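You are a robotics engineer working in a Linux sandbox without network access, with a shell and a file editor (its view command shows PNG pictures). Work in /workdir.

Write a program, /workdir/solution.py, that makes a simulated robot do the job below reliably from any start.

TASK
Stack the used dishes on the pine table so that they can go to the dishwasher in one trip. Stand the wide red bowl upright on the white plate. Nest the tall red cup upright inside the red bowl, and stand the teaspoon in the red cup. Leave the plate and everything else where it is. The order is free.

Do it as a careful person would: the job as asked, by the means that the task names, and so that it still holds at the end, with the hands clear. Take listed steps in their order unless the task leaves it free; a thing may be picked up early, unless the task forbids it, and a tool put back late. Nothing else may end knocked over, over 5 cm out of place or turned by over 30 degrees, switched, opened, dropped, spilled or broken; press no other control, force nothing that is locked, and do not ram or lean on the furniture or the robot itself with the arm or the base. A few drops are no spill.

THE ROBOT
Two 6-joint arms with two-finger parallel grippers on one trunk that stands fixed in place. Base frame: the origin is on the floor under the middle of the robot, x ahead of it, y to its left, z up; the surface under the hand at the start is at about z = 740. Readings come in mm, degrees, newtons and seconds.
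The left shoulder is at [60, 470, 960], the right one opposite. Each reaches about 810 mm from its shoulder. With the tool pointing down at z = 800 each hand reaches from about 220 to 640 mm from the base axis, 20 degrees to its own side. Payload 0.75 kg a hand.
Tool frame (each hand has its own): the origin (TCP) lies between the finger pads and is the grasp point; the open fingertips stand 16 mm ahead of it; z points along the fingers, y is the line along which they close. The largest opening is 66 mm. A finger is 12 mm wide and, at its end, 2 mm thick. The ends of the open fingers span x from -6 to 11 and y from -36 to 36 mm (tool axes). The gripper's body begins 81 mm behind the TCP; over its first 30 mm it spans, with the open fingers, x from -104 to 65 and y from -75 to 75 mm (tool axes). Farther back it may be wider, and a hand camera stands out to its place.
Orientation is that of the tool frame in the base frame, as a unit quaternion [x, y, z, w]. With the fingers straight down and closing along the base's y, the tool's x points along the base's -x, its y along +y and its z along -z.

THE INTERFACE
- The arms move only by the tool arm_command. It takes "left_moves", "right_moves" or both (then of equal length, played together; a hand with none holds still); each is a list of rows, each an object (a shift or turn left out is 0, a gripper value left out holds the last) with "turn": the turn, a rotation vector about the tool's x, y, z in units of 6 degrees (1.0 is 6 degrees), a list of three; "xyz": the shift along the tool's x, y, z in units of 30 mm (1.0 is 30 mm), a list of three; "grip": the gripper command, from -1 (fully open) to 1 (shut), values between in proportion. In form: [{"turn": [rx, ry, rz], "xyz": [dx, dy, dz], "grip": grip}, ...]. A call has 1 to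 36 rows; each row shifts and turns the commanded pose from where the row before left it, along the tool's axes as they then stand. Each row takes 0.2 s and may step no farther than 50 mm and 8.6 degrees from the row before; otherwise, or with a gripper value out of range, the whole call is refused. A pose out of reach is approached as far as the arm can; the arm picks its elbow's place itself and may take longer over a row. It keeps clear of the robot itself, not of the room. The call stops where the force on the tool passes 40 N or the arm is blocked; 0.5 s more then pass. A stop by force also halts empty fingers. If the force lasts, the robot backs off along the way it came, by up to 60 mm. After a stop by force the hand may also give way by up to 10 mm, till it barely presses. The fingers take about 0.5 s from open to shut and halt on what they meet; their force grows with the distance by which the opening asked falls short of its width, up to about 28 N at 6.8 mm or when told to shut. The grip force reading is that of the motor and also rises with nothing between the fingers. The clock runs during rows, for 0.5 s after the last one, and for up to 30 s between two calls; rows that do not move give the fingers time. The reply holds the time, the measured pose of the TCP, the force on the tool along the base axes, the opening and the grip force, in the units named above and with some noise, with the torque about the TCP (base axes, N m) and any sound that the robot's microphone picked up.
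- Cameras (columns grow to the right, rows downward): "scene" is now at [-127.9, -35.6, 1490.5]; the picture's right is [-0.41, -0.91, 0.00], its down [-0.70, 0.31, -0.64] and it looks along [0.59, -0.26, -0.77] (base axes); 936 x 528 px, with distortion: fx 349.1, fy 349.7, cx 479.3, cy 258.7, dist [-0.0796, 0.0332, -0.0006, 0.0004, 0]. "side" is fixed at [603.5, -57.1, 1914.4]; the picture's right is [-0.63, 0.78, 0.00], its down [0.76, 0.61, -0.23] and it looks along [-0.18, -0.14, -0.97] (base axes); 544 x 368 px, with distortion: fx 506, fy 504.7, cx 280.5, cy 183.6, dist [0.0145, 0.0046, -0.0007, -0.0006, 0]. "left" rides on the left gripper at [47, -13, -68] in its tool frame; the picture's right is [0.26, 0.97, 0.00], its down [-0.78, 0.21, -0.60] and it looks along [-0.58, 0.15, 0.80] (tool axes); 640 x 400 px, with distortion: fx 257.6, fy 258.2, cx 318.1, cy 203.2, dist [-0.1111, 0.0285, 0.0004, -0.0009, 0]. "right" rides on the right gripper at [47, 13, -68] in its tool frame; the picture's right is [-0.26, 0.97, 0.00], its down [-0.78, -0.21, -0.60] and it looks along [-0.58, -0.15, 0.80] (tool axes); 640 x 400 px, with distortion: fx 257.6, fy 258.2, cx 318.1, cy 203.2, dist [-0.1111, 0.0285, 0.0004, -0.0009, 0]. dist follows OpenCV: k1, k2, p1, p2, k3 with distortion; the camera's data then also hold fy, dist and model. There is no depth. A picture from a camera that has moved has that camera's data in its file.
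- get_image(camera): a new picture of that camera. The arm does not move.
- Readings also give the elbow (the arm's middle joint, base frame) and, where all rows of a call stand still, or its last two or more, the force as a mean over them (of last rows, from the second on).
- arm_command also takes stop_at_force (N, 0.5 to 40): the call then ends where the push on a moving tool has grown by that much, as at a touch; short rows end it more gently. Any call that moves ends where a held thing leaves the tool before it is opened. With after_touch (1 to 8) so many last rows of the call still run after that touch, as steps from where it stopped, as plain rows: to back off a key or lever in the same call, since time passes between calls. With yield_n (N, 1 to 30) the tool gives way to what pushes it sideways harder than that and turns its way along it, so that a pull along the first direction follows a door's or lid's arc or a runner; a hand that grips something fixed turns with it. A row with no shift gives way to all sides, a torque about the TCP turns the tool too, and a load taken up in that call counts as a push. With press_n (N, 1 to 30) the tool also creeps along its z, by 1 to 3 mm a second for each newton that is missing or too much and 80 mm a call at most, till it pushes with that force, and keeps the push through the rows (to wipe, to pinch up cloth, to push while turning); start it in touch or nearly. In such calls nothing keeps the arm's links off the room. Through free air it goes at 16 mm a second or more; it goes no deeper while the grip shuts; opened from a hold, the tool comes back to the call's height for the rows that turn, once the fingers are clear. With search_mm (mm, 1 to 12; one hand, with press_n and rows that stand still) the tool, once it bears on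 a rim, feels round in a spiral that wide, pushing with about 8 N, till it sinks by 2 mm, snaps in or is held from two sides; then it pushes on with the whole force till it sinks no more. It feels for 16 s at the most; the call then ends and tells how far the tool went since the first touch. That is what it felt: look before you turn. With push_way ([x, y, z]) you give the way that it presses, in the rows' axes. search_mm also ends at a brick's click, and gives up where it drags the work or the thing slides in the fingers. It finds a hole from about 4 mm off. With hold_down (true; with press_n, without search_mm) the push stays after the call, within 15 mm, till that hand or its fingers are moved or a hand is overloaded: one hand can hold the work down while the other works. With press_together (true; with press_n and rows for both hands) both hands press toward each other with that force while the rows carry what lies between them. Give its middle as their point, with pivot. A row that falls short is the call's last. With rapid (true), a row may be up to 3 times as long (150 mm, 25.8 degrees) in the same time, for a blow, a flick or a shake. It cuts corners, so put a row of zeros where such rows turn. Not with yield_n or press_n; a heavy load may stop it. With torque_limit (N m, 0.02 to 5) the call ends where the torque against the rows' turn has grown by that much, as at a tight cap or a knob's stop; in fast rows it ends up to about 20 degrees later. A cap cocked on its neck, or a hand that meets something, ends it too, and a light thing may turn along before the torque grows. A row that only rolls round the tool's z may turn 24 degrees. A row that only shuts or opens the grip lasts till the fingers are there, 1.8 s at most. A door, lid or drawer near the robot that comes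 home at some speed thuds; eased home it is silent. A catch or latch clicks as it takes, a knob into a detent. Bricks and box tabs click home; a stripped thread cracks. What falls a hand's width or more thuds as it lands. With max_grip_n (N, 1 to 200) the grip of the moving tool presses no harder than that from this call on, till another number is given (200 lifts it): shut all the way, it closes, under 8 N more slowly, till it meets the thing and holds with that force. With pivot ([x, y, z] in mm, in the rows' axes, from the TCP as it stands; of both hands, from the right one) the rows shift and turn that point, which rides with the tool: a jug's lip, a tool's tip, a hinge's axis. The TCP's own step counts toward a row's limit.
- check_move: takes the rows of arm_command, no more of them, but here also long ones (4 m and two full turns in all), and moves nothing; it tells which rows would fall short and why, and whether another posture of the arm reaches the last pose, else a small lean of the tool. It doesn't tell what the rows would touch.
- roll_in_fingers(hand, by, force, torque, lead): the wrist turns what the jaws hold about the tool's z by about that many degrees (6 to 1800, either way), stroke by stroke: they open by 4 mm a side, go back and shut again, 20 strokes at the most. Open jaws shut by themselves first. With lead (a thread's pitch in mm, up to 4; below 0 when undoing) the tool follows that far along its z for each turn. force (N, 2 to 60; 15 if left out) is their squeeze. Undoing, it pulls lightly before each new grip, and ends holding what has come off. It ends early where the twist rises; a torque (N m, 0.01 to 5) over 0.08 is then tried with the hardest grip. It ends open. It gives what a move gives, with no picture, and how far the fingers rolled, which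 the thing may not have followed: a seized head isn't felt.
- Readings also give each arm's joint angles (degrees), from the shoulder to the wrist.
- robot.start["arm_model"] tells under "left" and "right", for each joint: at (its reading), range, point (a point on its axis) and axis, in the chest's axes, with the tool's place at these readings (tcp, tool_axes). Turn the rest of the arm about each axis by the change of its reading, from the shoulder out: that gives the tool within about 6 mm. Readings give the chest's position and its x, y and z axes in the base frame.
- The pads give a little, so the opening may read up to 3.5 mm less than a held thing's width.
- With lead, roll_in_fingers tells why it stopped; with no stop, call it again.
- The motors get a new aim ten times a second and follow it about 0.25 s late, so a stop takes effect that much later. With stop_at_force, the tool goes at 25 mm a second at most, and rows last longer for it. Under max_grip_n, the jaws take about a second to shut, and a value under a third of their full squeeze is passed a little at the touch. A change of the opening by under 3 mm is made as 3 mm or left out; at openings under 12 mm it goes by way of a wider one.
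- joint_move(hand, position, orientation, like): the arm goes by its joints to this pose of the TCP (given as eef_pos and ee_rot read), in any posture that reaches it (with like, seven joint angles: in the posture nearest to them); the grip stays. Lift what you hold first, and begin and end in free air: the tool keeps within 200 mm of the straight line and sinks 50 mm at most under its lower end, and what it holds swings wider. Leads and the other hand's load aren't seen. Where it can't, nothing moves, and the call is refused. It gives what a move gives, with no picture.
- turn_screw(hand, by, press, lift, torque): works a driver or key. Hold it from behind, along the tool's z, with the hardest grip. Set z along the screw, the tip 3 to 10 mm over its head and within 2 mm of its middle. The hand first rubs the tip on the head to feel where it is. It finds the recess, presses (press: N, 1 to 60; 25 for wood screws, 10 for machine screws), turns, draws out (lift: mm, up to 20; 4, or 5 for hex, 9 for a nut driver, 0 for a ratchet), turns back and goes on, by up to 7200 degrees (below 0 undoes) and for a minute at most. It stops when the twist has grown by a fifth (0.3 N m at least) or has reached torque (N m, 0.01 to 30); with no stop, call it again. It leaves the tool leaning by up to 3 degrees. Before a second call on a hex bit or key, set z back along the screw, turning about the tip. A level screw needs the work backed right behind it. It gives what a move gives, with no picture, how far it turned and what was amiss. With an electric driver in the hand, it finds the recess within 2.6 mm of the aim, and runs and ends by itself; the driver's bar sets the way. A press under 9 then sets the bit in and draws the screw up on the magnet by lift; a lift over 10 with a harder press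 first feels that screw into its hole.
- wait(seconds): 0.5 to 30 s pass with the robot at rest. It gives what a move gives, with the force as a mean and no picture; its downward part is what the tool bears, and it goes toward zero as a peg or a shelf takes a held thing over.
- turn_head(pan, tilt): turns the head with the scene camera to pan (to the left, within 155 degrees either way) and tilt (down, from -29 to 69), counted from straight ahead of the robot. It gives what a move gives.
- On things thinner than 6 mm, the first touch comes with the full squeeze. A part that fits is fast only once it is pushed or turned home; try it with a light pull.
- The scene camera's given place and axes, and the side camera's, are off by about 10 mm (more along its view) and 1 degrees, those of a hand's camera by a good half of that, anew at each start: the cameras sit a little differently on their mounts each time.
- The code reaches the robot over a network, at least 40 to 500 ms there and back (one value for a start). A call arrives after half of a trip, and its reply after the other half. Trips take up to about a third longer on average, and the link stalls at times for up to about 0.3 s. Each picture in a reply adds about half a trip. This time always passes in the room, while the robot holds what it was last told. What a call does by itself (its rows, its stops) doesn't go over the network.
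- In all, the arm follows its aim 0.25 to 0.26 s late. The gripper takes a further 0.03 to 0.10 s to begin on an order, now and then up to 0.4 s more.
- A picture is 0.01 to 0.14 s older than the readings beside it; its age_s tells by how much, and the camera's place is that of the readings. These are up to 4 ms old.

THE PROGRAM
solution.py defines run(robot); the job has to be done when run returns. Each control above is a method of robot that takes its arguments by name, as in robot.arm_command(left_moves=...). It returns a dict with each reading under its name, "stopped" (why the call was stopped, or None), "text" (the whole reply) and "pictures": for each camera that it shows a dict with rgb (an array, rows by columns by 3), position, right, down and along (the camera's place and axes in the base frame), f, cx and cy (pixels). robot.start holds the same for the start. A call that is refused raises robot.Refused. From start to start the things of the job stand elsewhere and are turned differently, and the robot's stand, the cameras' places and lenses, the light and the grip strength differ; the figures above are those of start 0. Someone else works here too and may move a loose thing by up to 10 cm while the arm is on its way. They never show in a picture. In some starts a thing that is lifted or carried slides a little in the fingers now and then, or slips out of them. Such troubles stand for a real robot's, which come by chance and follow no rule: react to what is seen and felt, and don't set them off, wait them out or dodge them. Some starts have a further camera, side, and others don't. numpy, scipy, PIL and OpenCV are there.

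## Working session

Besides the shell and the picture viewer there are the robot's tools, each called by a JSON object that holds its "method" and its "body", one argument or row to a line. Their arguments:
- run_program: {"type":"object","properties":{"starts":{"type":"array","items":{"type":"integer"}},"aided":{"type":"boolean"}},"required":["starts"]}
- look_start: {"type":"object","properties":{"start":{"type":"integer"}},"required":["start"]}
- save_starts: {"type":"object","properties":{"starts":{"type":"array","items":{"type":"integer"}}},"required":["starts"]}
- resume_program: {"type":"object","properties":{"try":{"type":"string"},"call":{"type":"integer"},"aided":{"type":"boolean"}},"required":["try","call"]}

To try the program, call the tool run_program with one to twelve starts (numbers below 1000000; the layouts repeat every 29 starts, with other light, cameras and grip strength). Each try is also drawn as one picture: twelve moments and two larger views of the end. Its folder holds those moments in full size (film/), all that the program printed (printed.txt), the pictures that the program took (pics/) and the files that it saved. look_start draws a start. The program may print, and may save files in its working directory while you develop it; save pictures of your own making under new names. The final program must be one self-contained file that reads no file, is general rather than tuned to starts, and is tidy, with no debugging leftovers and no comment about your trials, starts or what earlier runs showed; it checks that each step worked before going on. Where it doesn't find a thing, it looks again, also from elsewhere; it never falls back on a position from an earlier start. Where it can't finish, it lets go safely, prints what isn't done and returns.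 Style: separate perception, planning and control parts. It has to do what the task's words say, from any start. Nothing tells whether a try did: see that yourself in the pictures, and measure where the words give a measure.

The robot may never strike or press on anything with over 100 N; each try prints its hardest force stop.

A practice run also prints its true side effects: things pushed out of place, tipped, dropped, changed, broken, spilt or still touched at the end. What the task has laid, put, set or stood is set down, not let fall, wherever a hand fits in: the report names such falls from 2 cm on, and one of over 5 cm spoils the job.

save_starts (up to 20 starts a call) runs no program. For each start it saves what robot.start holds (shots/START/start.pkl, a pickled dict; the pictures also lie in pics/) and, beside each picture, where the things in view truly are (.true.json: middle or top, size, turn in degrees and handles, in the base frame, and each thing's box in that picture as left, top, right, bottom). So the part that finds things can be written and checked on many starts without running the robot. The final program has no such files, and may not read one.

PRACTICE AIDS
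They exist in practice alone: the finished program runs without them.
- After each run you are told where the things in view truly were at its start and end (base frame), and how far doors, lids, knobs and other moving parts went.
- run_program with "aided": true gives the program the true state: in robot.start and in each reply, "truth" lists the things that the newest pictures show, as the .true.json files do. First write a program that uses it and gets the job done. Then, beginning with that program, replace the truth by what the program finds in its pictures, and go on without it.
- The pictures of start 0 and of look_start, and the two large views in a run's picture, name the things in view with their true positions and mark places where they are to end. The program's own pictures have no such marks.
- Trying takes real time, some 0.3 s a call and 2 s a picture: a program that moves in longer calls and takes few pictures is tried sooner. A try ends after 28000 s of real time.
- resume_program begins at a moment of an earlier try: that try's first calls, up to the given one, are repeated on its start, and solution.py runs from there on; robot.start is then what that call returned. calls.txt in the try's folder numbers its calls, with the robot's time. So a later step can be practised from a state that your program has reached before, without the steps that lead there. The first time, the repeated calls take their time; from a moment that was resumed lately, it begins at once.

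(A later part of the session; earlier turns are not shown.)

```bash
cd /workdir && cat src/p3_planning.py
```

```text
# ======================================================================================
# Planning
# ======================================================================================

OPENING = {BOWL: 44.0, CUP: 36.0}
GRIP_DEPTH = {BOWL: 16.0, CUP: 22.0}  # how far the TCP goes below the rim
SPOON_OPENING, HANDOVER_OPENING, SPOON_RELEASE = 26.0, 40.0, 16.0
SPOON_SLANTS = (-12, -6, 0, 6)  # in the cup; below zero its tip comes under the hand
APPROACH = 72.0  # how far from a grasp the hand stops to look
HOVER = {shape: below.height - SEAT[shape] + 25 for shape, below in SUPPORT.items()}  # over its seat, a dish is clear


def rim_grips(shape, most):
    """Tool poses, in a dish's frame, that pinch its rim at +x, and how far each leans along the rim.

    Each goes as deep as the inner finger has room for.
    """
    flip, lean = grid([-90, 90], span(most, 15)).T
    height = shape.height - np.arange(GRIP_DEPTH[shape], -5, -2.0)[:, None]
    wall = shift((shape.radius(height) - WALL / 2)[..., None] * X + height[..., None] * Z) \
        @ turn(Y, 180 + np.degrees(np.arctan(shape.slope(height))))
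    grips = wall @ turn(Z, flip) @ turn(Y, lean) @ shift(-PAD_X * X)
    room = shape.distance(carry(grips, finger_points(OPENING[shape], 1.5))).min(-1)
    return grips[np.argmax(np.minimum(room, 5), 0), np.arange(len(lean))], np.abs(lean)


def tipping(grips, angle):
    """How a dish turns, in its own frame, when a hand that slants outward by the angle shuts on its rim."""
    return shift(grips[:, :3, 3]) @ turn(Y, angle) @ shift(-grips[:, :3, 3])


def rim_way(shape, grip):
    """The direction, in a dish's frame, in which the hand slides up the wall and off the rim."""
    return unit(unit(grip[..., :3, 3] * [1, 1, 0]) * shape.slope(shape.height - GRIP_DEPTH[shape]) + Z)


def neck_grips(hold, leans, rolls):
    """Tool poses, in the spoon's frame, that straddle its neck with a fingertip on the table.

    The pads meet at hold from the handle's end; the tool leans along the handle and rolls round it.
    """
    flip, lean, roll = grid([0, 180], leans, rolls).T
    fingertips = shift([PAD_X, 0, FINGER[0, 0]])
    tool = shift(spoon_axis(hold)) @ turn(X, roll) @ turn(Y, 180 - lean) @ turn(Z, flip) @ inverse(fingertips)
    lowest = carry(tool, finger_points(SPOON_OPENING))[..., 2].min(1)
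    tool = turn(X, roll) @ shift((lowest / -np.cos(np.radians(roll)))[:, None] * Z) @ turn(X, -roll) @ tool
    return shift((hold - carry(tool, PINCH[None])[:, 0, :1]) * X) @ tool


def handle_grips(hold, leans):
    """Tool poses, in the spoon's frame, that take the handle by its faces from behind its end."""
    flip, lean = grid([-90, 90], leans).T
    rise = angle_between(spoon_axis(hold + 12) - spoon_axis(hold - 12), X)
    return shift(spoon_axis(hold)) @ turn(Y, -rise) @ turn(Z, lean) @ turn(Y, 90) @ turn(Z, flip) @ shift(-PINCH)


# Only the arched neck can be taken well from the table, and only a grip on the handle reaches into the cup.
NECK, HANDLE = 64.0, 21.0
OFFERING_GRIPS = neck_grips(NECK, np.arange(-45, 16, 7.5), span(24, 8))  # these leave the handle free
FETCHING_GRIPS = np.concatenate([neck_grips(NECK + off, span(45, 7.5), span(32, 8)) for off in (0, -16, -32, 16)])
HANDLE_GRIPS = handle_grips(HANDLE, span(40, 20))


def hands_gap(giving, taking):
    """The least distance between two hands at these tool poses."""
    def balls(tool):
        hand = np.r_[HAND_BALLS, as_balls(finger_points(HANDOVER_OPENING, 12))]
        return carry(tool, hand[:, :3]), hand[:, 3]

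    (a, a_radii), (b, b_radii) = balls(giving), balls(taking)
    return (np.linalg.norm(a[:, None] - b[..., None, :, :], axis=-1) - a_radii[:, None] - b_radii).min((-1, -2))


def spoon_in_cup(grip, slant):
    """The pose, in the cup's frame, at which a hanging spoon is best let go, and how far it then falls."""
    along = unit(SPOON_TIP - carry(grip, PINCH[None])[0])
    across = unit(np.cross(along, grip[:3, 2] + 0.01 * grip[:3, 0]))
    at_tip = shift(SPOON_TIP)
    at_tip[:3, :3] = np.c_[along, across, np.cross(along, across)]
    offset, fall = grid(span(16, 2), np.arange(8, 41, 2)).T
    poses = shift(np.c_[offset, 0 * fall, CUP.floor_height + fall]) @ turn(Y, 90 + slant) @ inverse(at_tip)
    spoon = carry(poses, spoon_points())
    wall = CUP.radius(spoon[..., 2]) - WALL - np.hypot(spoon[..., 0], spoon[..., 1])
    hand = CUP.distance(carry(poses @ grip, finger_points(SPOON_RELEASE, 1.5)))
    room = np.minimum(wall.min(-1) - 2, hand.min(-1))
    best = np.argmax(np.where(np.abs(offset) < 9 + abs(slant), np.minimum(room, 4) * 20 + 0.3 * room - fall, -np.inf))
    return poses[best], fall[best] if room[best] > 2.5 else np.inf


def spoon_lift(pose, bowl):
    """The motion that raises a lying spoon, and draws it out if it lies under the bowl's rim."""
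    out = (carry(pose, spoon_points()) - bowl.foot) * [1, 1, 0]
    nearest = min(out, key=np.linalg.norm)
    return shift(45 * Z + max(BOWL.rim + 35 - np.linalg.norm(nearest), 0) * unit(nearest))


def over_cup(cup, goals):
    """The poses from which the spoon is lowered to the goals, with its tip over the cup's middle."""
    return shift(cup.foot + (CUP.height + 30) * Z - carry(goals, SPOON_TIP[None])[..., 0, :]) @ goals


@dataclass
class Transfer:
    """How one hand takes a thing and sets it down. Tool poses are in the thing's frame."""

    side: str
    grip: np.ndarray
    standoff: np.ndarray
    goal: np.ndarray  # the thing's pose at the end
    merit: float
    sweep: np.ndarray = None  # joint angles that the arm passes on the way, if the other hand is to watch
    slack: float = 0.0  # what it has to spare, in degrees of a joint or mm of room, where that is least
    tipping: np.ndarray = None  # how a dish turns as the fingers shut


class Planner:
    """Finds grasps, viewpoints and routes that the arms can reach and that touch nothing."""

    EASY_LOW, EASY_HIGH = np.array([-170, -98, 36, -168, 10, -168]), np.array([170, 64, 150, 168, 120, 168])

    def __init__(self, rig):
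        self.rig = rig
        self.variety = 0.0  # how far choices stray from the best, so that what has failed is not repeated
        self.random = np.random.default_rng(0)

    def vary(self, scores):
        return scores + self.variety * self.random.standard_normal(np.shape(scores))

    def ease(self, joints):
        """By how many degrees joint angles keep within the range where the arm moves well."""
        return np.nan_to_num(np.minimum(joints - self.EASY_LOW, self.EASY_HIGH - joints).min(-1), nan=-99)

    def hull(self, side, joints):
        """Balls that cover an arm with its hand."""
        balls = np.r_[HAND_BALLS, [[0, y, z, 24] for y in (-36, 0, 36) for z in (-5, -45)]]
        hand = as_balls(carry(self.rig.hand_pose(side, joints), balls[:, :3]), balls[:, 3])
        return np.concatenate([hand, self.rig.kinematics[side].links(joints)], -2)

    def apart(self, side, joints, other_joints):
        """Least distance from an arm to the other one in any of its postures."""
        other = self.hull(other_side(side), np.atleast_2d(other_joints)).reshape(-1, 4)
        balls = np.nan_to_num(self.hull(side, joints))
        distance, nearest = cKDTree(other[:, :3]).query(balls[..., :3])
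        return (distance - balls[..., 3] - other[nearest, 3]).min(-1)

    def room(self, side, joints, scene, opening=None, load=None):
        """Clearance of an arm from the trunk, the table and the scene, with its fingers and load if given."""
        tool = self.rig.hand_pose(side, joints)
        hand = HAND_BALLS if opening is None else np.r_[HAND_BALLS, as_balls(finger_points(opening))]
        hand = as_balls(carry(tool, hand[:, :3]), hand[:, 3])
        held = [as_balls(load.points(tool))] if load else []
        balls = np.concatenate([hand, *held, self.rig.kinematics[side].links(joints)[..., 3:, :]], -2)
        return np.nan_to_num(np.min([(hand[..., 0] - hand[..., 3]).min(-1) - TRUNK_FRONT,
                                     (balls[..., 2] - balls[..., 3]).min(-1) - TABLE_Z, scene.clearance(balls)], 0))

    def merit(self, side, poses, scene, opening, held=None):
        """How good it is to work at each pose of the tool; below zero it is not possible.

        The fingers may touch the dish that is given as held, or without one the table, but nothing else.
        """
        joints = self.rig.joints_for(side, poses)
        merit = np.minimum(self.ease(joints), 25)
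        fit = merit > 0
        points = carry(poses[fit], finger_points(opening))
        fingers = scene.without(held).clearance(as_balls(points))
        if held is not None:
            fingers = np.minimum(fingers, points[..., 2].min(-1) - TABLE_Z)
        merit[fit] = np.minimum(merit[fit], np.minimum(self.room(side, joints[fit], scene) - 8, 2 * (fingers - 3)))
        return merit

    def route(self, side, poses, scene, opening, load=None, other_joints=None, margin=35):
        """Joint angles along the poses, raised where something is in the way; None if there is no way."""
        lifts = np.arange(0, 301, 20.0)
        joints = self.rig.joints_for(side, shift(lifts[:, None, None] * Z) @ poses)
        room = self.room(side, joints, scene, opening, load)
        if other_joints is not None:
            room = np.minimum(room, self.apart(side, joints, other_joints))
        ease = self.ease(joints)
        free = (ease > min(ease[0, 0], 0) - 5) & (room >= margin)
        if not free.any(0).all():
            return None
        covered = np.r_[0, np.cumsum(np.linalg.norm(np.diff(poses[:, :2, 3], axis=0), axis=1))]
        needed = lifts[np.argmax(free, 0)]
        levels = np.ceil((needed - 0.7 * np.abs(covered[:, None] - covered)).max(1) / 20).astype(int)
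        levels, columns = np.minimum(levels, (free * np.arange(len(lifts))[:, None]).max(0)), np.arange(len(poses))
        if not free[levels, columns].all():
            return None
        path = np.r_[joints[:levels[0], 0], joints[levels, columns], joints[:levels[-1], -1][::-1]]
        return path if np.abs(np.diff(path, axis=0)).max() < 25 else None

    def travel(self, side, start, end, scene, opening, other_joints=None, load=None):
        """A way from one posture to another, for an empty hand or for one that holds the spoon."""
        for margin, vias in product((45, 25, 3), ([], [self.home(side)])):
            corners = np.array([start, *vias, end])
            joints = resample(corners, np.linspace(0, 1, len(corners)), np.linspace(0, 1, 41))
            path = self.route(side, self.rig.hand_pose(side, joints), scene, opening, load, other_joints, margin)
            if path is not None:
                return path
        return None

    def carry_route(self, load, start, end, scene, other_joints=None):
        """A low way from one pose of a held dish to another."""
        poses = blend(start, end, np.linspace(0, 1, 31)) @ load.grip
        for margin in (22, 10):
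            path = self.route(load.side, poses, scene.without(load.shape), 0, load, other_joints, margin)
            if path is not None:
                return path
        return None

    # ---- Looking ---------------------------------------------------------------------

    def looking_at(self, side, target, heading, tilt, roll, distance):
        """Joint angles that put the target in the camera's clear view, just over the fingertips."""
        sign = 1 if side == "right" else -1
        sight = [47, 13 * sign, -68] + np.asarray(distance)[..., None] * unit(np.array([-0.3, -0.12 * sign, 0.95]))
        return self.rig.joints_for(side, shift(target) @ turn(Z, heading) @ turn(Y, 180 - np.asarray(tilt))
                                   @ turn(Z, roll) @ shift(-sight))

    def home(self, side):
        """A posture beside the work, from which the hand's camera sees the table."""
        sign = 1 if side == "right" else -1
        return self.rig.kinematics[side].solve(shift([320, -430 * sign, 1090]) @ turn(Z, 80 * sign) @ turn(Y, 160))

    def viewpoints(self, side, target, distances, scene, other_joints, tilts=(0, 15, 30, 45, 60), rolls=span(60, 30)):
        """Free postures from which a hand's camera sees the target, and where it then is."""
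        joints = self.looking_at(side, target, *grid(np.arange(0, 360, 20), tilts, rolls, distances).T)
        joints = joints[self.ease(joints) > 10]
        joints = joints[self.room(side, joints, scene, FULL_OPENING) > 55]
        joints = joints[self.apart(side, joints, other_joints) > 60]
        return joints, carry(self.rig.hand_pose(side, joints), np.array([[47, 0, -68]]))[:, 0]

    def unblocked(self, side, joints, eyes, target):
        """How far an arm keeps from the lines of sight to the target; joints or eyes may be many."""
        hull = self.hull(side, joints)[..., None, :]
        sight = eyes[..., None, None, :] + np.linspace(0, 0.9, 20)[:, None] * (target - eyes)[..., None, None, :]
        return (np.linalg.norm(sight - hull[..., :3], axis=-1) - hull[..., 3]).min((-1, -2))

    def lookout(self, side, joints, target, sweep, scene, head, spots):
        """A posture that shows the target from the side, clear of the other arm's sweep and of the head's view."""
        options, eyes = self.viewpoints(side, target, (320, 400, 480, 560), scene, sweep, tilts=(30, 45, 60))
        if not len(options):
            return self.home(side)
        score = (np.minimum(self.unblocked(other_side(side), sweep[-1], eyes, target), 50)
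                 + 0.4 * sum(np.minimum(self.unblocked(side, options, head, spot), 60) for spot in spots)
                 - np.abs(60 - angle_between(eyes - target, Z)) - 0.08 * np.linalg.norm(eyes - target, axis=1)
                 - 0.05 * np.abs(options - joints).sum(1))
        return options[np.argmax(self.vary(score))]

    def new_viewpoint(self, side, target, used, scene, other_joints):
        """A posture that shows the target and is as unlike the used ones as can be."""
        options, _ = self.viewpoints(side, target, (380, 460), scene, other_joints)
        options = options[(np.abs(options[:, 3]) < 70) & (np.abs(options[:, 5]) < 110)
                          & (self.rig.hand_pose(side, options)[:, 2, 3] > TABLE_Z + 240)]
        if not len(options):
            return self.home(side)
        novelty = np.linalg.norm((options[:, None] - np.array(used)) * [1, 1, 1, 0.7, 1, 0.3], axis=-1).min(1)
        return options[np.argmax(self.vary(novelty))]

    def views_into(self, cup, scene):
        """For each hand that has one, the posture that best shows the inside of the cup; best first."""
        mouth = cup.foot + CUP.height * Z
        found = []
        for side in SIDES:
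            options, eyes = self.viewpoints(side, mouth, (160, 190, 220), scene, self.home(other_side(side)),
                                            tilts=np.arange(0, 46, 7.5), rolls=span(180, 20))
            cost = angle_between(eyes - mouth, Z) + 0.03 * self.vary(np.abs(options - self.home(side))).sum(1)
< truncated lines 267-274 >
...by its rim and stand it with its foot there, if any.

        A dish that is too far for a grip in line with its wall is taken with the hand at a slant.
        """
        plans = (self._dish_transfer(dish, foot, scene, slant) for slant in (0, 10, 18, 26))
        return next((plan for plan in plans if plan is not None), None)

    def _dish_transfer(self, dish, foot, scene, slant):
        shape = dish.shape
        grips, leans = rim_grips(shape, 15 if slant else 45 if dish.tilt < 40 else 60)
        depths, tippings = shape.height - grips[:, 2, 3], tipping(grips, slant)
        standoffs = shift(APPROACH * rim_way(shape, grips)) @ grips
        spins = turn(Z, np.arange(0, 360, 15.0))
        starts, ends = dish.pose @ spins, shift(foot) @ spins
        traces = np.einsum("aij,bij->ab", starts[:, :3, :3], ends[:, :3, :3])
        swing = np.degrees(np.arccos(np.clip((traces - 1) / 2, -1, 1)))
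        uphill = np.clip(starts[:, 2, 0] / 0.3, -1, 1)  # in a leaning dish, what it holds lies on the low side

        def merits(side, poses, scene, *tools):
            return np.min([self.merit(side, poses[:, None] @ tool, scene, OPENING[shape], shape) for tool in tools], 0)

        options = []
        for side in SIDES:
            taking = merits(side, starts, scene, tippings @ grips, tippings @ standoffs)
            setting = merits(side, ends, scene.without(shape), grips, standoffs, shift(HOVER[shape] * Z) @ grips)
            slack = np.minimum(taking[:, None], setting)
            taste = self.vary(12 * uphill)[:, None, None] - 0.04 * swing[..., None] - 0.2 * leans + 0.8 * depths
            score = np.where(slack > 0, 0.3 * slack + np.minimum(slack, 10) + taste, -np.inf)
            options += [(score.flat[k], slack.flat[k], side, *np.unravel_index(k, score.shape))
                        for k in np.argsort(-score, axis=None)[:12] if slack.flat[k] > 0]
        for score, slack, side, a, b, g in sorted(options, reverse=True):
            sweep = self.carry_route(Load(side, shape, grips[g]), starts[a] @ tippings[g], ends[b], scene)
            if sweep is not None:
                spun, back = spins[a], inverse(spins[a])
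                return Transfer(side, spun @ grips[g], spun @ standoffs[g], ends[b] @ back, score - slant,
                                sweep, slack, spun @ tippings[g] @ back)
        return None

    def dish_relay(self, dish, scene):
        """The best way to stand a dish on the table, judged also by the way on from there to its seat."""
        shape, plans = dish.shape, []
        for spot in self.free_spots(shape, scene.without(shape), 60)[::3]:
            plan = self.dish_transfer(dish, spot, scene)
            if plan is not None:
                later = replace(scene, dishes={**scene.dishes, shape: Dish(shape, shift(spot))})
                onward = self.dish_transfer(later.dishes[shape], scene.seat(shape), later)
                plans.append(replace(plan, slack=min(plan.slack, onward.slack if onward else 0)))
        return max(plans, key=lambda plan: plan.merit + 2 * min(plan.slack, 20), default=None)

    def dish_landing(self, load, goals, scene, aim, lift):
        """The best upright pose at one of the goals for a held dish, with the tool near its aim.

        The dish is to come down from the height of lift.
        """
        side, shape, grip, scene = load.side, load.shape, load.grip, scene.without(load.shape)
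        ends = (shift(np.atleast_2d(goals))[:, None] @ turn(Z, np.arange(0, 360, 5.0))).reshape(-1, 4, 4)
        merit = self.merit(side, ends @ grip, scene, OPENING[shape], shape)
        above = self.ease(self.rig.joints_for(side, shift(lift * Z) @ ends @ grip))
        change = inverse(aim) @ ends @ grip
        effort = 0.03 * np.linalg.norm(change[:, :3, 3], axis=1) + 0.1 * np.linalg.norm(rotvec_of(change), axis=1)
        if merit.max() <= 0:
            raise Trouble(f"the {side} hand cannot set the {shape.name} down there")
        return ends[np.argmax(np.where(merit > 0, np.minimum(merit, 8) + np.clip(above, -25, 0) - effort, -np.inf))]

    def free_spots(self, shape, scene, count):
        """Places on the table where a dish can stand, first those that both hands reach best."""
        spots = scene.spots[scene.clearance(as_balls(carry(shift(scene.spots), shape.skin()))) > 40]
        spots = spots[~scene.spoon_near(spots, shape.rim + 40)]
        return spots[np.argsort(np.linalg.norm(spots[:, :2] - [420, 0], axis=1))[:count]]

    # ---- The spoon -------------------------------------------------------------------

    def bare_spots(self, scene):
        """Places on the table with room for the spoon in any direction, first those that both hands reach best."""
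        spots = scene.spots[scene.clearance(as_balls(scene.spots[:, None] + 20 * Z)) > 90]
        return spots[np.argsort(np.linalg.norm(spots[:, :2] - [430, 0], axis=1))]

    def table_merit(self, side, poses, scene):
        """The merit of tool poses with the fingertips on the table or the plate, and of the way down to them."""
        return np.min([self.merit(side, shift(height * Z) @ poses, things, SPOON_OPENING)
                       for height, things in ((0, scene.without(PLATE)), (7, scene), (45, scene))], 0)

    def cup_merit(self, side, grip, scene, most_fall=17):
        """Poses at which the spoon may be let go in the cup, and their merits."""
        cup = scene.dishes[CUP]
        insides, falls = map(np.array, zip(*(spoon_in_cup(grip, slant) for slant in SPOON_SLANTS)))
        goals = cup.pose @ turn(Z, np.arange(0, 360, 15.0))[:, None] @ insides
        merit = np.min([self.merit(side, poses @ grip, scene, SPOON_RELEASE, CUP)
                        for poses in (goals, shift(60 * Z) @ goals, over_cup(cup, goals))], 0)
        taste = np.minimum(merit, 20) - 0.7 * falls - 0.3 * np.abs(SPOON_SLANTS)
        return goals.reshape(-1, 4, 4), np.where((merit > 0) & (falls < most_fall), taste, -np.inf).ravel()

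    def insertions(self, side, scene):
        """The handle grips with which a hand can stand the spoon in the cup, as (grip, best goal, merit)."""
        options = [(grip, *self.cup_merit(side, grip, scene)) for grip in HANDLE_GRIPS]
        return [(grip, goals[np.argmax(merits)], merits.max())
                for grip, goals, merits in options if np.isfinite(merits).any()]

    def swing(self, side, start, ends):
        """How far the joints turn in all from one pose of the tool to each of the others."""
        return np.nan_to_num(np.abs(self.rig.joints_for(side, ends) - self.rig.joints_for(side, start)).sum(-1))

    def spoon_route(self, load, start, end, scene):
        return self.travel(load.side, *self.rig.joints_for(load.side, np.array([start, end]) @ load.grip),
                           scene, SPOON_RELEASE, load=load)

    def exposure(self, start, spots, scene):
        """The cost of carrying the spoon to each spot: by the way's length and by its nearness to the stack."""
        origin = carry(start, SPOON_MIDDLE[None])[0, :2]
        way = origin + np.linspace(0, 1, 9)[:, None, None] * (spots[:, :2] - origin)
        nearest = np.linalg.norm(way - scene.dishes[PLATE].foot[:2], axis=-1).min(0)
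        return 0.05 * np.linalg.norm(spots[:, :2] - origin, axis=1) + 0.2 * np.maximum(PLATE.rim + 120 - nearest, 0)

    def comfort(self, side, tools, scene):
        """How well an arm reaches each of the tool poses in free air, and the pose behind it."""
        joints = self.rig.joints_for(side, tools[:, None] @ shift(np.outer([0, -APPROACH], Z)))
        comfort = np.minimum(self.ease(joints).min(1), 22)
        comfort[comfort > 0] = np.minimum(comfort[comfort > 0], self.room(side, joints[comfort > 0], scene).min(1) - 25)
        return comfort

    def offers(self, load, start, scene):
        """Poses, low over the bare table, in which a hand can hold the spoon out, and their merits."""
        spots = self.bare_spots(scene)[::2]
        height, heading, pitch, roll = grid([45, 90, 140], np.arange(0, 360, 30), [0, 25, 50], span(45, 45)).T
        middle = height + SPOON_MIDDLE[0] * np.sin(np.radians(pitch))
        upright = np.degrees(np.arctan2(*-load.grip[1:3, 2]))  # the roll that has the fingers pointing down
        turns = turn(Z, heading) @ turn(Y, pitch) @ turn(X, upright + roll) @ shift(-SPOON_MIDDLE)
        poses = (shift(spots[:, None] + middle[:, None] * Z) @ turns).reshape(-1, 4, 4)
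        taste = (-0.06 * height - 0.05 * np.abs(roll) - self.exposure(start, spots, scene)[:, None]).ravel()
        comfort = self.comfort(load.side, poses @ load.grip, scene)
        merits = taste + comfort - 0.05 * self.swing(load.side, start @ load.grip, poses @ load.grip)
        return poses[comfort > 5], merits[comfort > 5]

    def handover(self, load, start, insertions, scene):
        """Where and how the other hand best takes over a spoon that is held by its neck."""
        giver, taker = load.side, other_side(load.side)
        poses, offered = self.offers(load, start, scene)
        options, plans = [], []
        for grip, goal, merit in insertions:
            gap = hands_gap(load.grip, grip)
            if gap > 18 and len(poses):
                comfort = self.comfort(taker, poses @ grip, scene)
                onward = merit - 0.02 * self.swing(taker, goal @ grip, poses @ grip)
                scores = self.vary(offered + comfort + 0.3 * gap + onward)
                scores[comfort < 5] = -np.inf
                options += [(scores[k], grip, goal, poses[k]) for k in np.argsort(-scores)[:4] if comfort[k] > 5]
        for score, grip, goal, pose in sorted(options, key=lambda option: -option[0])[:20]:
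            standoff = grip @ shift(-APPROACH * Z)
            ways = (self.spoon_route(load, start, pose, scene),
                    self.travel(taker, self.home(taker), self.rig.joints_for(taker, pose @ standoff), scene,
                                HANDOVER_OPENING, self.rig.joints_for(giver, pose @ load.grip)),
                    self.spoon_route(Load(taker, None, grip), pose, over_cup(scene.dishes[CUP], goal), scene))
            if all(way is not None for way in ways):
                sweep = np.r_[ways[2], [self.rig.joints_for(taker, goal @ grip)]]
                length = sum(np.abs(np.diff(way, axis=0)).sum() for way in ways[::2])
                plans.append((pose, Transfer(taker, grip, standoff, goal, score - 0.02 * length, sweep)))
            if len(plans) == 5:
                break
        return max(plans, key=lambda plan: plan[1].merit, default=(None, None))

    def picks(self, side, scene, grips):
        """The few best of the grips with which a hand can take the lying spoon, as (merit, grip)."""
        tools = scene.spoon @ grips
        merits = np.minimum(self.table_merit(side, tools, scene),
                            self.merit(side, spoon_lift(scene.spoon, scene.dishes[BOWL]) @ tools, scene, SPOON_OPENING))
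        taste = (-0.6 * np.abs(90 - angle_between(grips[:, :3, 1], Z)) - 0.1 * angle_between(grips[:, :3, 2], -Z)
                 - 0.4 * np.abs(carry(grips, PINCH[None])[:, 0, 0] - NECK))
        scores = np.where(merits > 0, np.minimum(merits, 15) + self.vary(taste), -np.inf)
        return [(scores[k], grips[k]) for k in np.argsort(-scores)[:4] if merits[k] > 0]

    def spoon_pickup(self, scene, insertions):
        """The best way for a hand to take the spoon from the table and offer it to the other one."""
        best, lifted = None, spoon_lift(scene.spoon, scene.dishes[BOWL]) @ scene.spoon
        for side in SIDES:
            for merit, grip in self.picks(side, scene, OFFERING_GRIPS) if insertions[other_side(side)] else []:
                pose, onward = self.handover(Load(side, None, grip), lifted, insertions[other_side(side)], scene)
                if onward is not None and (best is None or merit + onward.merit > best.merit):
                    best = Transfer(side, grip, shift(45 * Z) @ grip, pose, merit + onward.merit)
        return best

    def spoon_relocation(self, scene, insertions):
        """A way to lay the spoon elsewhere, so that a hand can then take it and offer it to the other one."""
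        goals = lying_spoon(np.concatenate([np.c_[scene.spots[:, :2], np.full(len(scene.spots), heading)]
                                            for heading in range(0, 360, 20)]))
        goals = goals[scene.clearance(as_balls(carry(goals, spoon_points()))) > 35]
        onward = np.zeros(len(goals))
        for side, grip in product(SIDES, neck_grips(NECK, [-15, 0], [0])):
            if insertions[other_side(side)]:
                onward = np.maximum(onward, np.minimum(self.table_merit(side, goals @ grip, scene), 18))
        goals, onward = goals[onward > 8], onward[onward > 8]
        options, lifted = [], spoon_lift(scene.spoon, scene.dishes[BOWL]) @ scene.spoon
        onward -= self.exposure(lifted, carry(goals, SPOON_MIDDLE[None])[:, 0], scene)
        for side in SIDES:
            for merit, grip in self.picks(side, scene, FETCHING_GRIPS):
                merits = self.table_merit(side, goals @ grip, scene)
                scores = merit + np.minimum(merits, 15) + onward - 0.05 * self.swing(side, lifted @ grip, goals @ grip)
                options += [(scores[k], side, grip, goals[k]) for k in np.argsort(-scores)[:5] if merits[k] > 0]
        for score, side, grip, goal in sorted(options, key=lambda option: -option[0])[:20]:
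            if self.spoon_route(Load(side, None, grip), lifted, shift(45 * Z) @ goal, scene) is not None:
                return Transfer(side, grip, shift(45 * Z) @ grip, goal, score)
        return None

    def _nearest(self, load, goals, merits, start):
        """The best of the goals for a spoon that is already in the hand, if any will do."""
        scores = merits - 0.4 * self.swing(load.side, start, goals @ load.grip)
        return goals[np.argmax(scores)] if np.isfinite(scores).any() else None

    def cup_landing(self, load, scene, start):
        return self._nearest(load, *self.cup_merit(load.side, load.grip, scene, most_fall=33), start)

    def table_landing(self, load, scene, start):
        """A pose in which a held spoon, or a fingertip, rests on the bare table, with the spoon as low as can be."""
        heading, pitch, roll = grid(np.arange(0, 360, 30), np.arange(0, 46, 15), np.arange(-150, 181, 30)).T
        turns = turn(Z, heading) @ turn(Y, pitch) @ turn(X, roll) @ shift(-SPOON_MIDDLE)
        lowest = carry(turns, np.r_[spoon_points(), carry(load.grip, finger_points(SPOON_OPENING))])[..., 2].min(1)
        spots = self.bare_spots(scene)[::2]
        goals = (shift(spots[:, None] - lowest[:, None] * Z) @ turns).reshape(-1, 4, 4)
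        merits = self.table_merit(load.side, goals @ load.grip, scene)
        taste = 20 * lowest - 150 * (np.abs(roll) >= 90)  # it is to come to lie face up
        merits = np.where(merits > 0, merits + np.tile(taste, len(spots)), -np.inf)
        return self._nearest(load, goals, merits, start)
```

```bash
cd /workdir && cat src/p4_control.py
```

```text
# ======================================================================================
# Control
# ======================================================================================

FAST, STEADY, SLOW, CREEP = 36.0, 20.0, 10.0, 4.0  # mm a row
TOUCH = 3.0  # N
STIFFNESS = 1.0  # N for each mm that the command lies beyond the hand
SAG = np.array([0, -0.7, 0, 0, 0, 0])  # degrees by which the joints are aimed off, to bear the arm's weight
THINNEST, THICKEST = 0.6, 12.0  # what the opening reads on a rim or a handle
EDGEWISE = 2.8  # it reads more on the edges of the spoon, and less on its faces
HEAD_TILT = 52.0


class Arm:
    """One arm. Poses are where the hand truly is, by the rig's estimate."""

    def __init__(self, body, side):
        self.body, self.side = body, side
        self.kinematics = body.rig.kinematics[side]
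        self.command = self.joints  # the joint angles that the motors aim at
        self.trim = SAG  # added to a command, against sag and friction
        self.drifted = False

    def reading(self, name):
        return self.body.readings[f"{self.side}_{name}"]

    @property
    def joints(self):
        return np.array(self.reading("joint angles"))[Kinematics.JOINTS]

    @property
    def pose(self):
        return self.body.rig.hand_pose(self.side, self.joints)

    @property
    def aim(self):
        """The pose that the hand has last been sent to."""
        return self.body.rig.hand_pose(self.side, self.command - self.trim)

    @property
    def opening(self):
        return self.reading("grip_width")

    def send(self, rows, **options):
        self.body.readings = self.body.robot.arm_command(**{f"{self.side}_moves": rows}, **options)
        if self.body.readings["stopped"] or "out of reach" in self.body.readings["text"]:
            self.abort(self.body.readings["stopped"] or "out of reach")

    def abort(self, reason):
        """A move has ended early: go on from where the arm is."""
        self.command, self.trim, self.drifted = self.joints, np.zeros(6), True
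        raise Trouble(f"the {self.side} arm stopped: {reason}")

    def follow(self, waypoints, pace):
        """Move through joint angles, at pace mm a row."""
        if waypoints is None:
            raise Trouble(f"the {self.side} arm has no free way")
        corners = np.r_[[self.command], np.atleast_2d(waypoints) + self.trim]
        if not np.isfinite(corners).all():
            raise Trouble(f"out of the {self.side} arm's reach")
        dense = resample(corners, np.arange(len(corners)), np.linspace(0, len(corners) - 1, 12 * len(corners) - 11))
        shifts, turns = self._steps(dense)
        effort = np.maximum(np.linalg.norm(shifts, axis=1), 5 * np.linalg.norm(turns, axis=1)) / pace
        effort = np.r_[0, np.cumsum(effort + 1e-6)]
        path = resample(dense, effort, np.linspace(0, effort[-1], int(effort[-1]) + 2))
        rows = [{"xyz": (d / 30).tolist(), "turn": (r / 6).tolist()} for d, r in zip(*self._steps(path))]
        for first in range(0, len(rows), 36):
            self.send(rows[first:first + 36])
        self.command = path[-1]
        miss = inverse(self.aim) @ self.pose
        if np.linalg.norm(miss[:3, 3]) > 50 or np.linalg.norm(rotvec_of(miss)) > 10:
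            self.abort("far from its aim")

    def _steps(self, path):
        poses = self.kinematics.forward(path)
        steps = inverse(poses[:-1]) @ poses[1:]
        return steps[:, :3, 3], rotvec_of(steps)

    def line(self, pose, pace):
        """Move the hand in a straight line."""
        self.follow(self.body.rig.joints_for(self.side, blend(self.aim, pose, np.linspace(0.125, 1, 8))), pace)

    def settle(self, pose, tolerance=2.0, tries=4):
        """In free air, trim the command until the readings show the hand at the pose."""
        wanted = self.body.rig.joints_for(self.side, pose)
        for _ in range(tries):
            miss = inverse(pose) @ self.pose
            if np.linalg.norm(miss[:3, 3]) < tolerance and np.linalg.norm(rotvec_of(miss)) < tolerance:
                return
            self.trim = np.clip(self.trim + 0.8 * (wanted - self.joints), -3, 3)
            self.follow(wanted, SLOW)

    def reach(self, pose, pace=SLOW, **limits):
        self.line(pose, pace)
        self.settle(pose, **limits)

    def rise_to(self, pose):
        """Leave a thing. The arm trails most on its way up, so it is first seen to rise."""
        self.reach(shift(12 * Z) @ self.pose, tolerance=7)
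        self.reach(pose, tolerance=10)

    def back_off(self):
        """Open the hand and draw it back along its fingers."""
        self.grip(max(HANDOVER_OPENING, self.opening))
        self.reach(self.pose @ shift(-12 * Z), tolerance=7)
        self.line(self.aim @ shift((12 - APPROACH) * Z), STEADY)

    def touch_down(self):
        """Sink, by some 25 mm at most, until the hand or its load bears lightly on something. Returns how far."""
        before, aim = self.pose, self.aim
        down = self.kinematics.forward(self.command)[:3, :3].T @ -Z
        self.send([{}] * 8, press_n=TOUCH, push_way=down.tolist())
        sunk = before[2, 3] - self.pose[2, 3]
        lowered = self.body.rig.joints_for(self.side, shift(-(sunk + TOUCH / STIFFNESS) * Z) @ aim)
        if np.isfinite(lowered).all():
            self.command = lowered + self.trim
        self.drifted = True
        return sunk

    def renew_command(self):
        """A press moves the motors' aim by an untold amount; in free air, give them a known one."""
        if self.drifted:
            pose = self.kinematics.forward(self.command)
            self.body.readings = self.body.robot.joint_move(
                hand=self.side, position=pose[:3, 3].tolist(),
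                orientation=Rotation.from_matrix(pose[:3, :3]).as_quat().tolist())
            self.drifted = False

    def ease_off(self):
        """Take the push off fingertips that rest on the table, so that they can slide."""
        self.line(shift(5 * Z) @ self.aim, CREEP)

    def grip(self, opening):
        """Move the fingers; if they catch on what the tips rest on, the stop frees them for a second go."""
        rows = [{"grip": 1 - 2 * opening / FULL_OPENING}]
        try:
            self.send(rows)
        except Trouble:
            self.send(rows)

    def pinches(self):
        """Whether the shut fingers have something between them; in doubt they are shut once more."""
        if not THINNEST < self.opening < THICKEST:
            self.grip(0)
        return self.opening > THINNEST


class Body:
    """The robot with its newest readings, its cameras and the rig that calibrates them."""

    def __init__(self, robot):
        self.robot, self.readings = robot, robot.start
        chest = np.array(robot.start["chest position"])
        self.rig = Rig({side: Kinematics(robot.start["arm_model"][side], chest) for side in SIDES})
        self.arms = {side: Arm(self, side) for side in SIDES}

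    def look(self, camera):
        picture = self.robot.get_image(camera=camera)["pictures"][camera]
        view = View(camera, picture, self.arms[camera].joints if camera in SIDES else None)
        return self.place(view)

    def place(self, view):
        self.rig.place(view)
        balls, fingers = [], []
        for side, arm in self.arms.items():
            balls.append(self.rig.kinematics[side].links(arm.joints))
            if side != view.camera:
                balls.append(as_balls(carry(arm.pose, HAND_BALLS[:, :3]), HAND_BALLS[:, 3]))
            points = finger_points(arm.opening)
            for finger in (points[points[:, 1] * sign >= 0] for sign in (-1, 1)):
                if (carry(inverse(view.pose) @ arm.pose, finger)[:, 2] > 0).all() or side == view.camera:
                    fingers.append(carry(arm.pose, finger))
        view.mark_robot(np.concatenate(balls), fingers)
        return view

    def turn_head(self, pan, tilt):
        self.readings = self.robot.turn_head(pan=pan, tilt=tilt)
```

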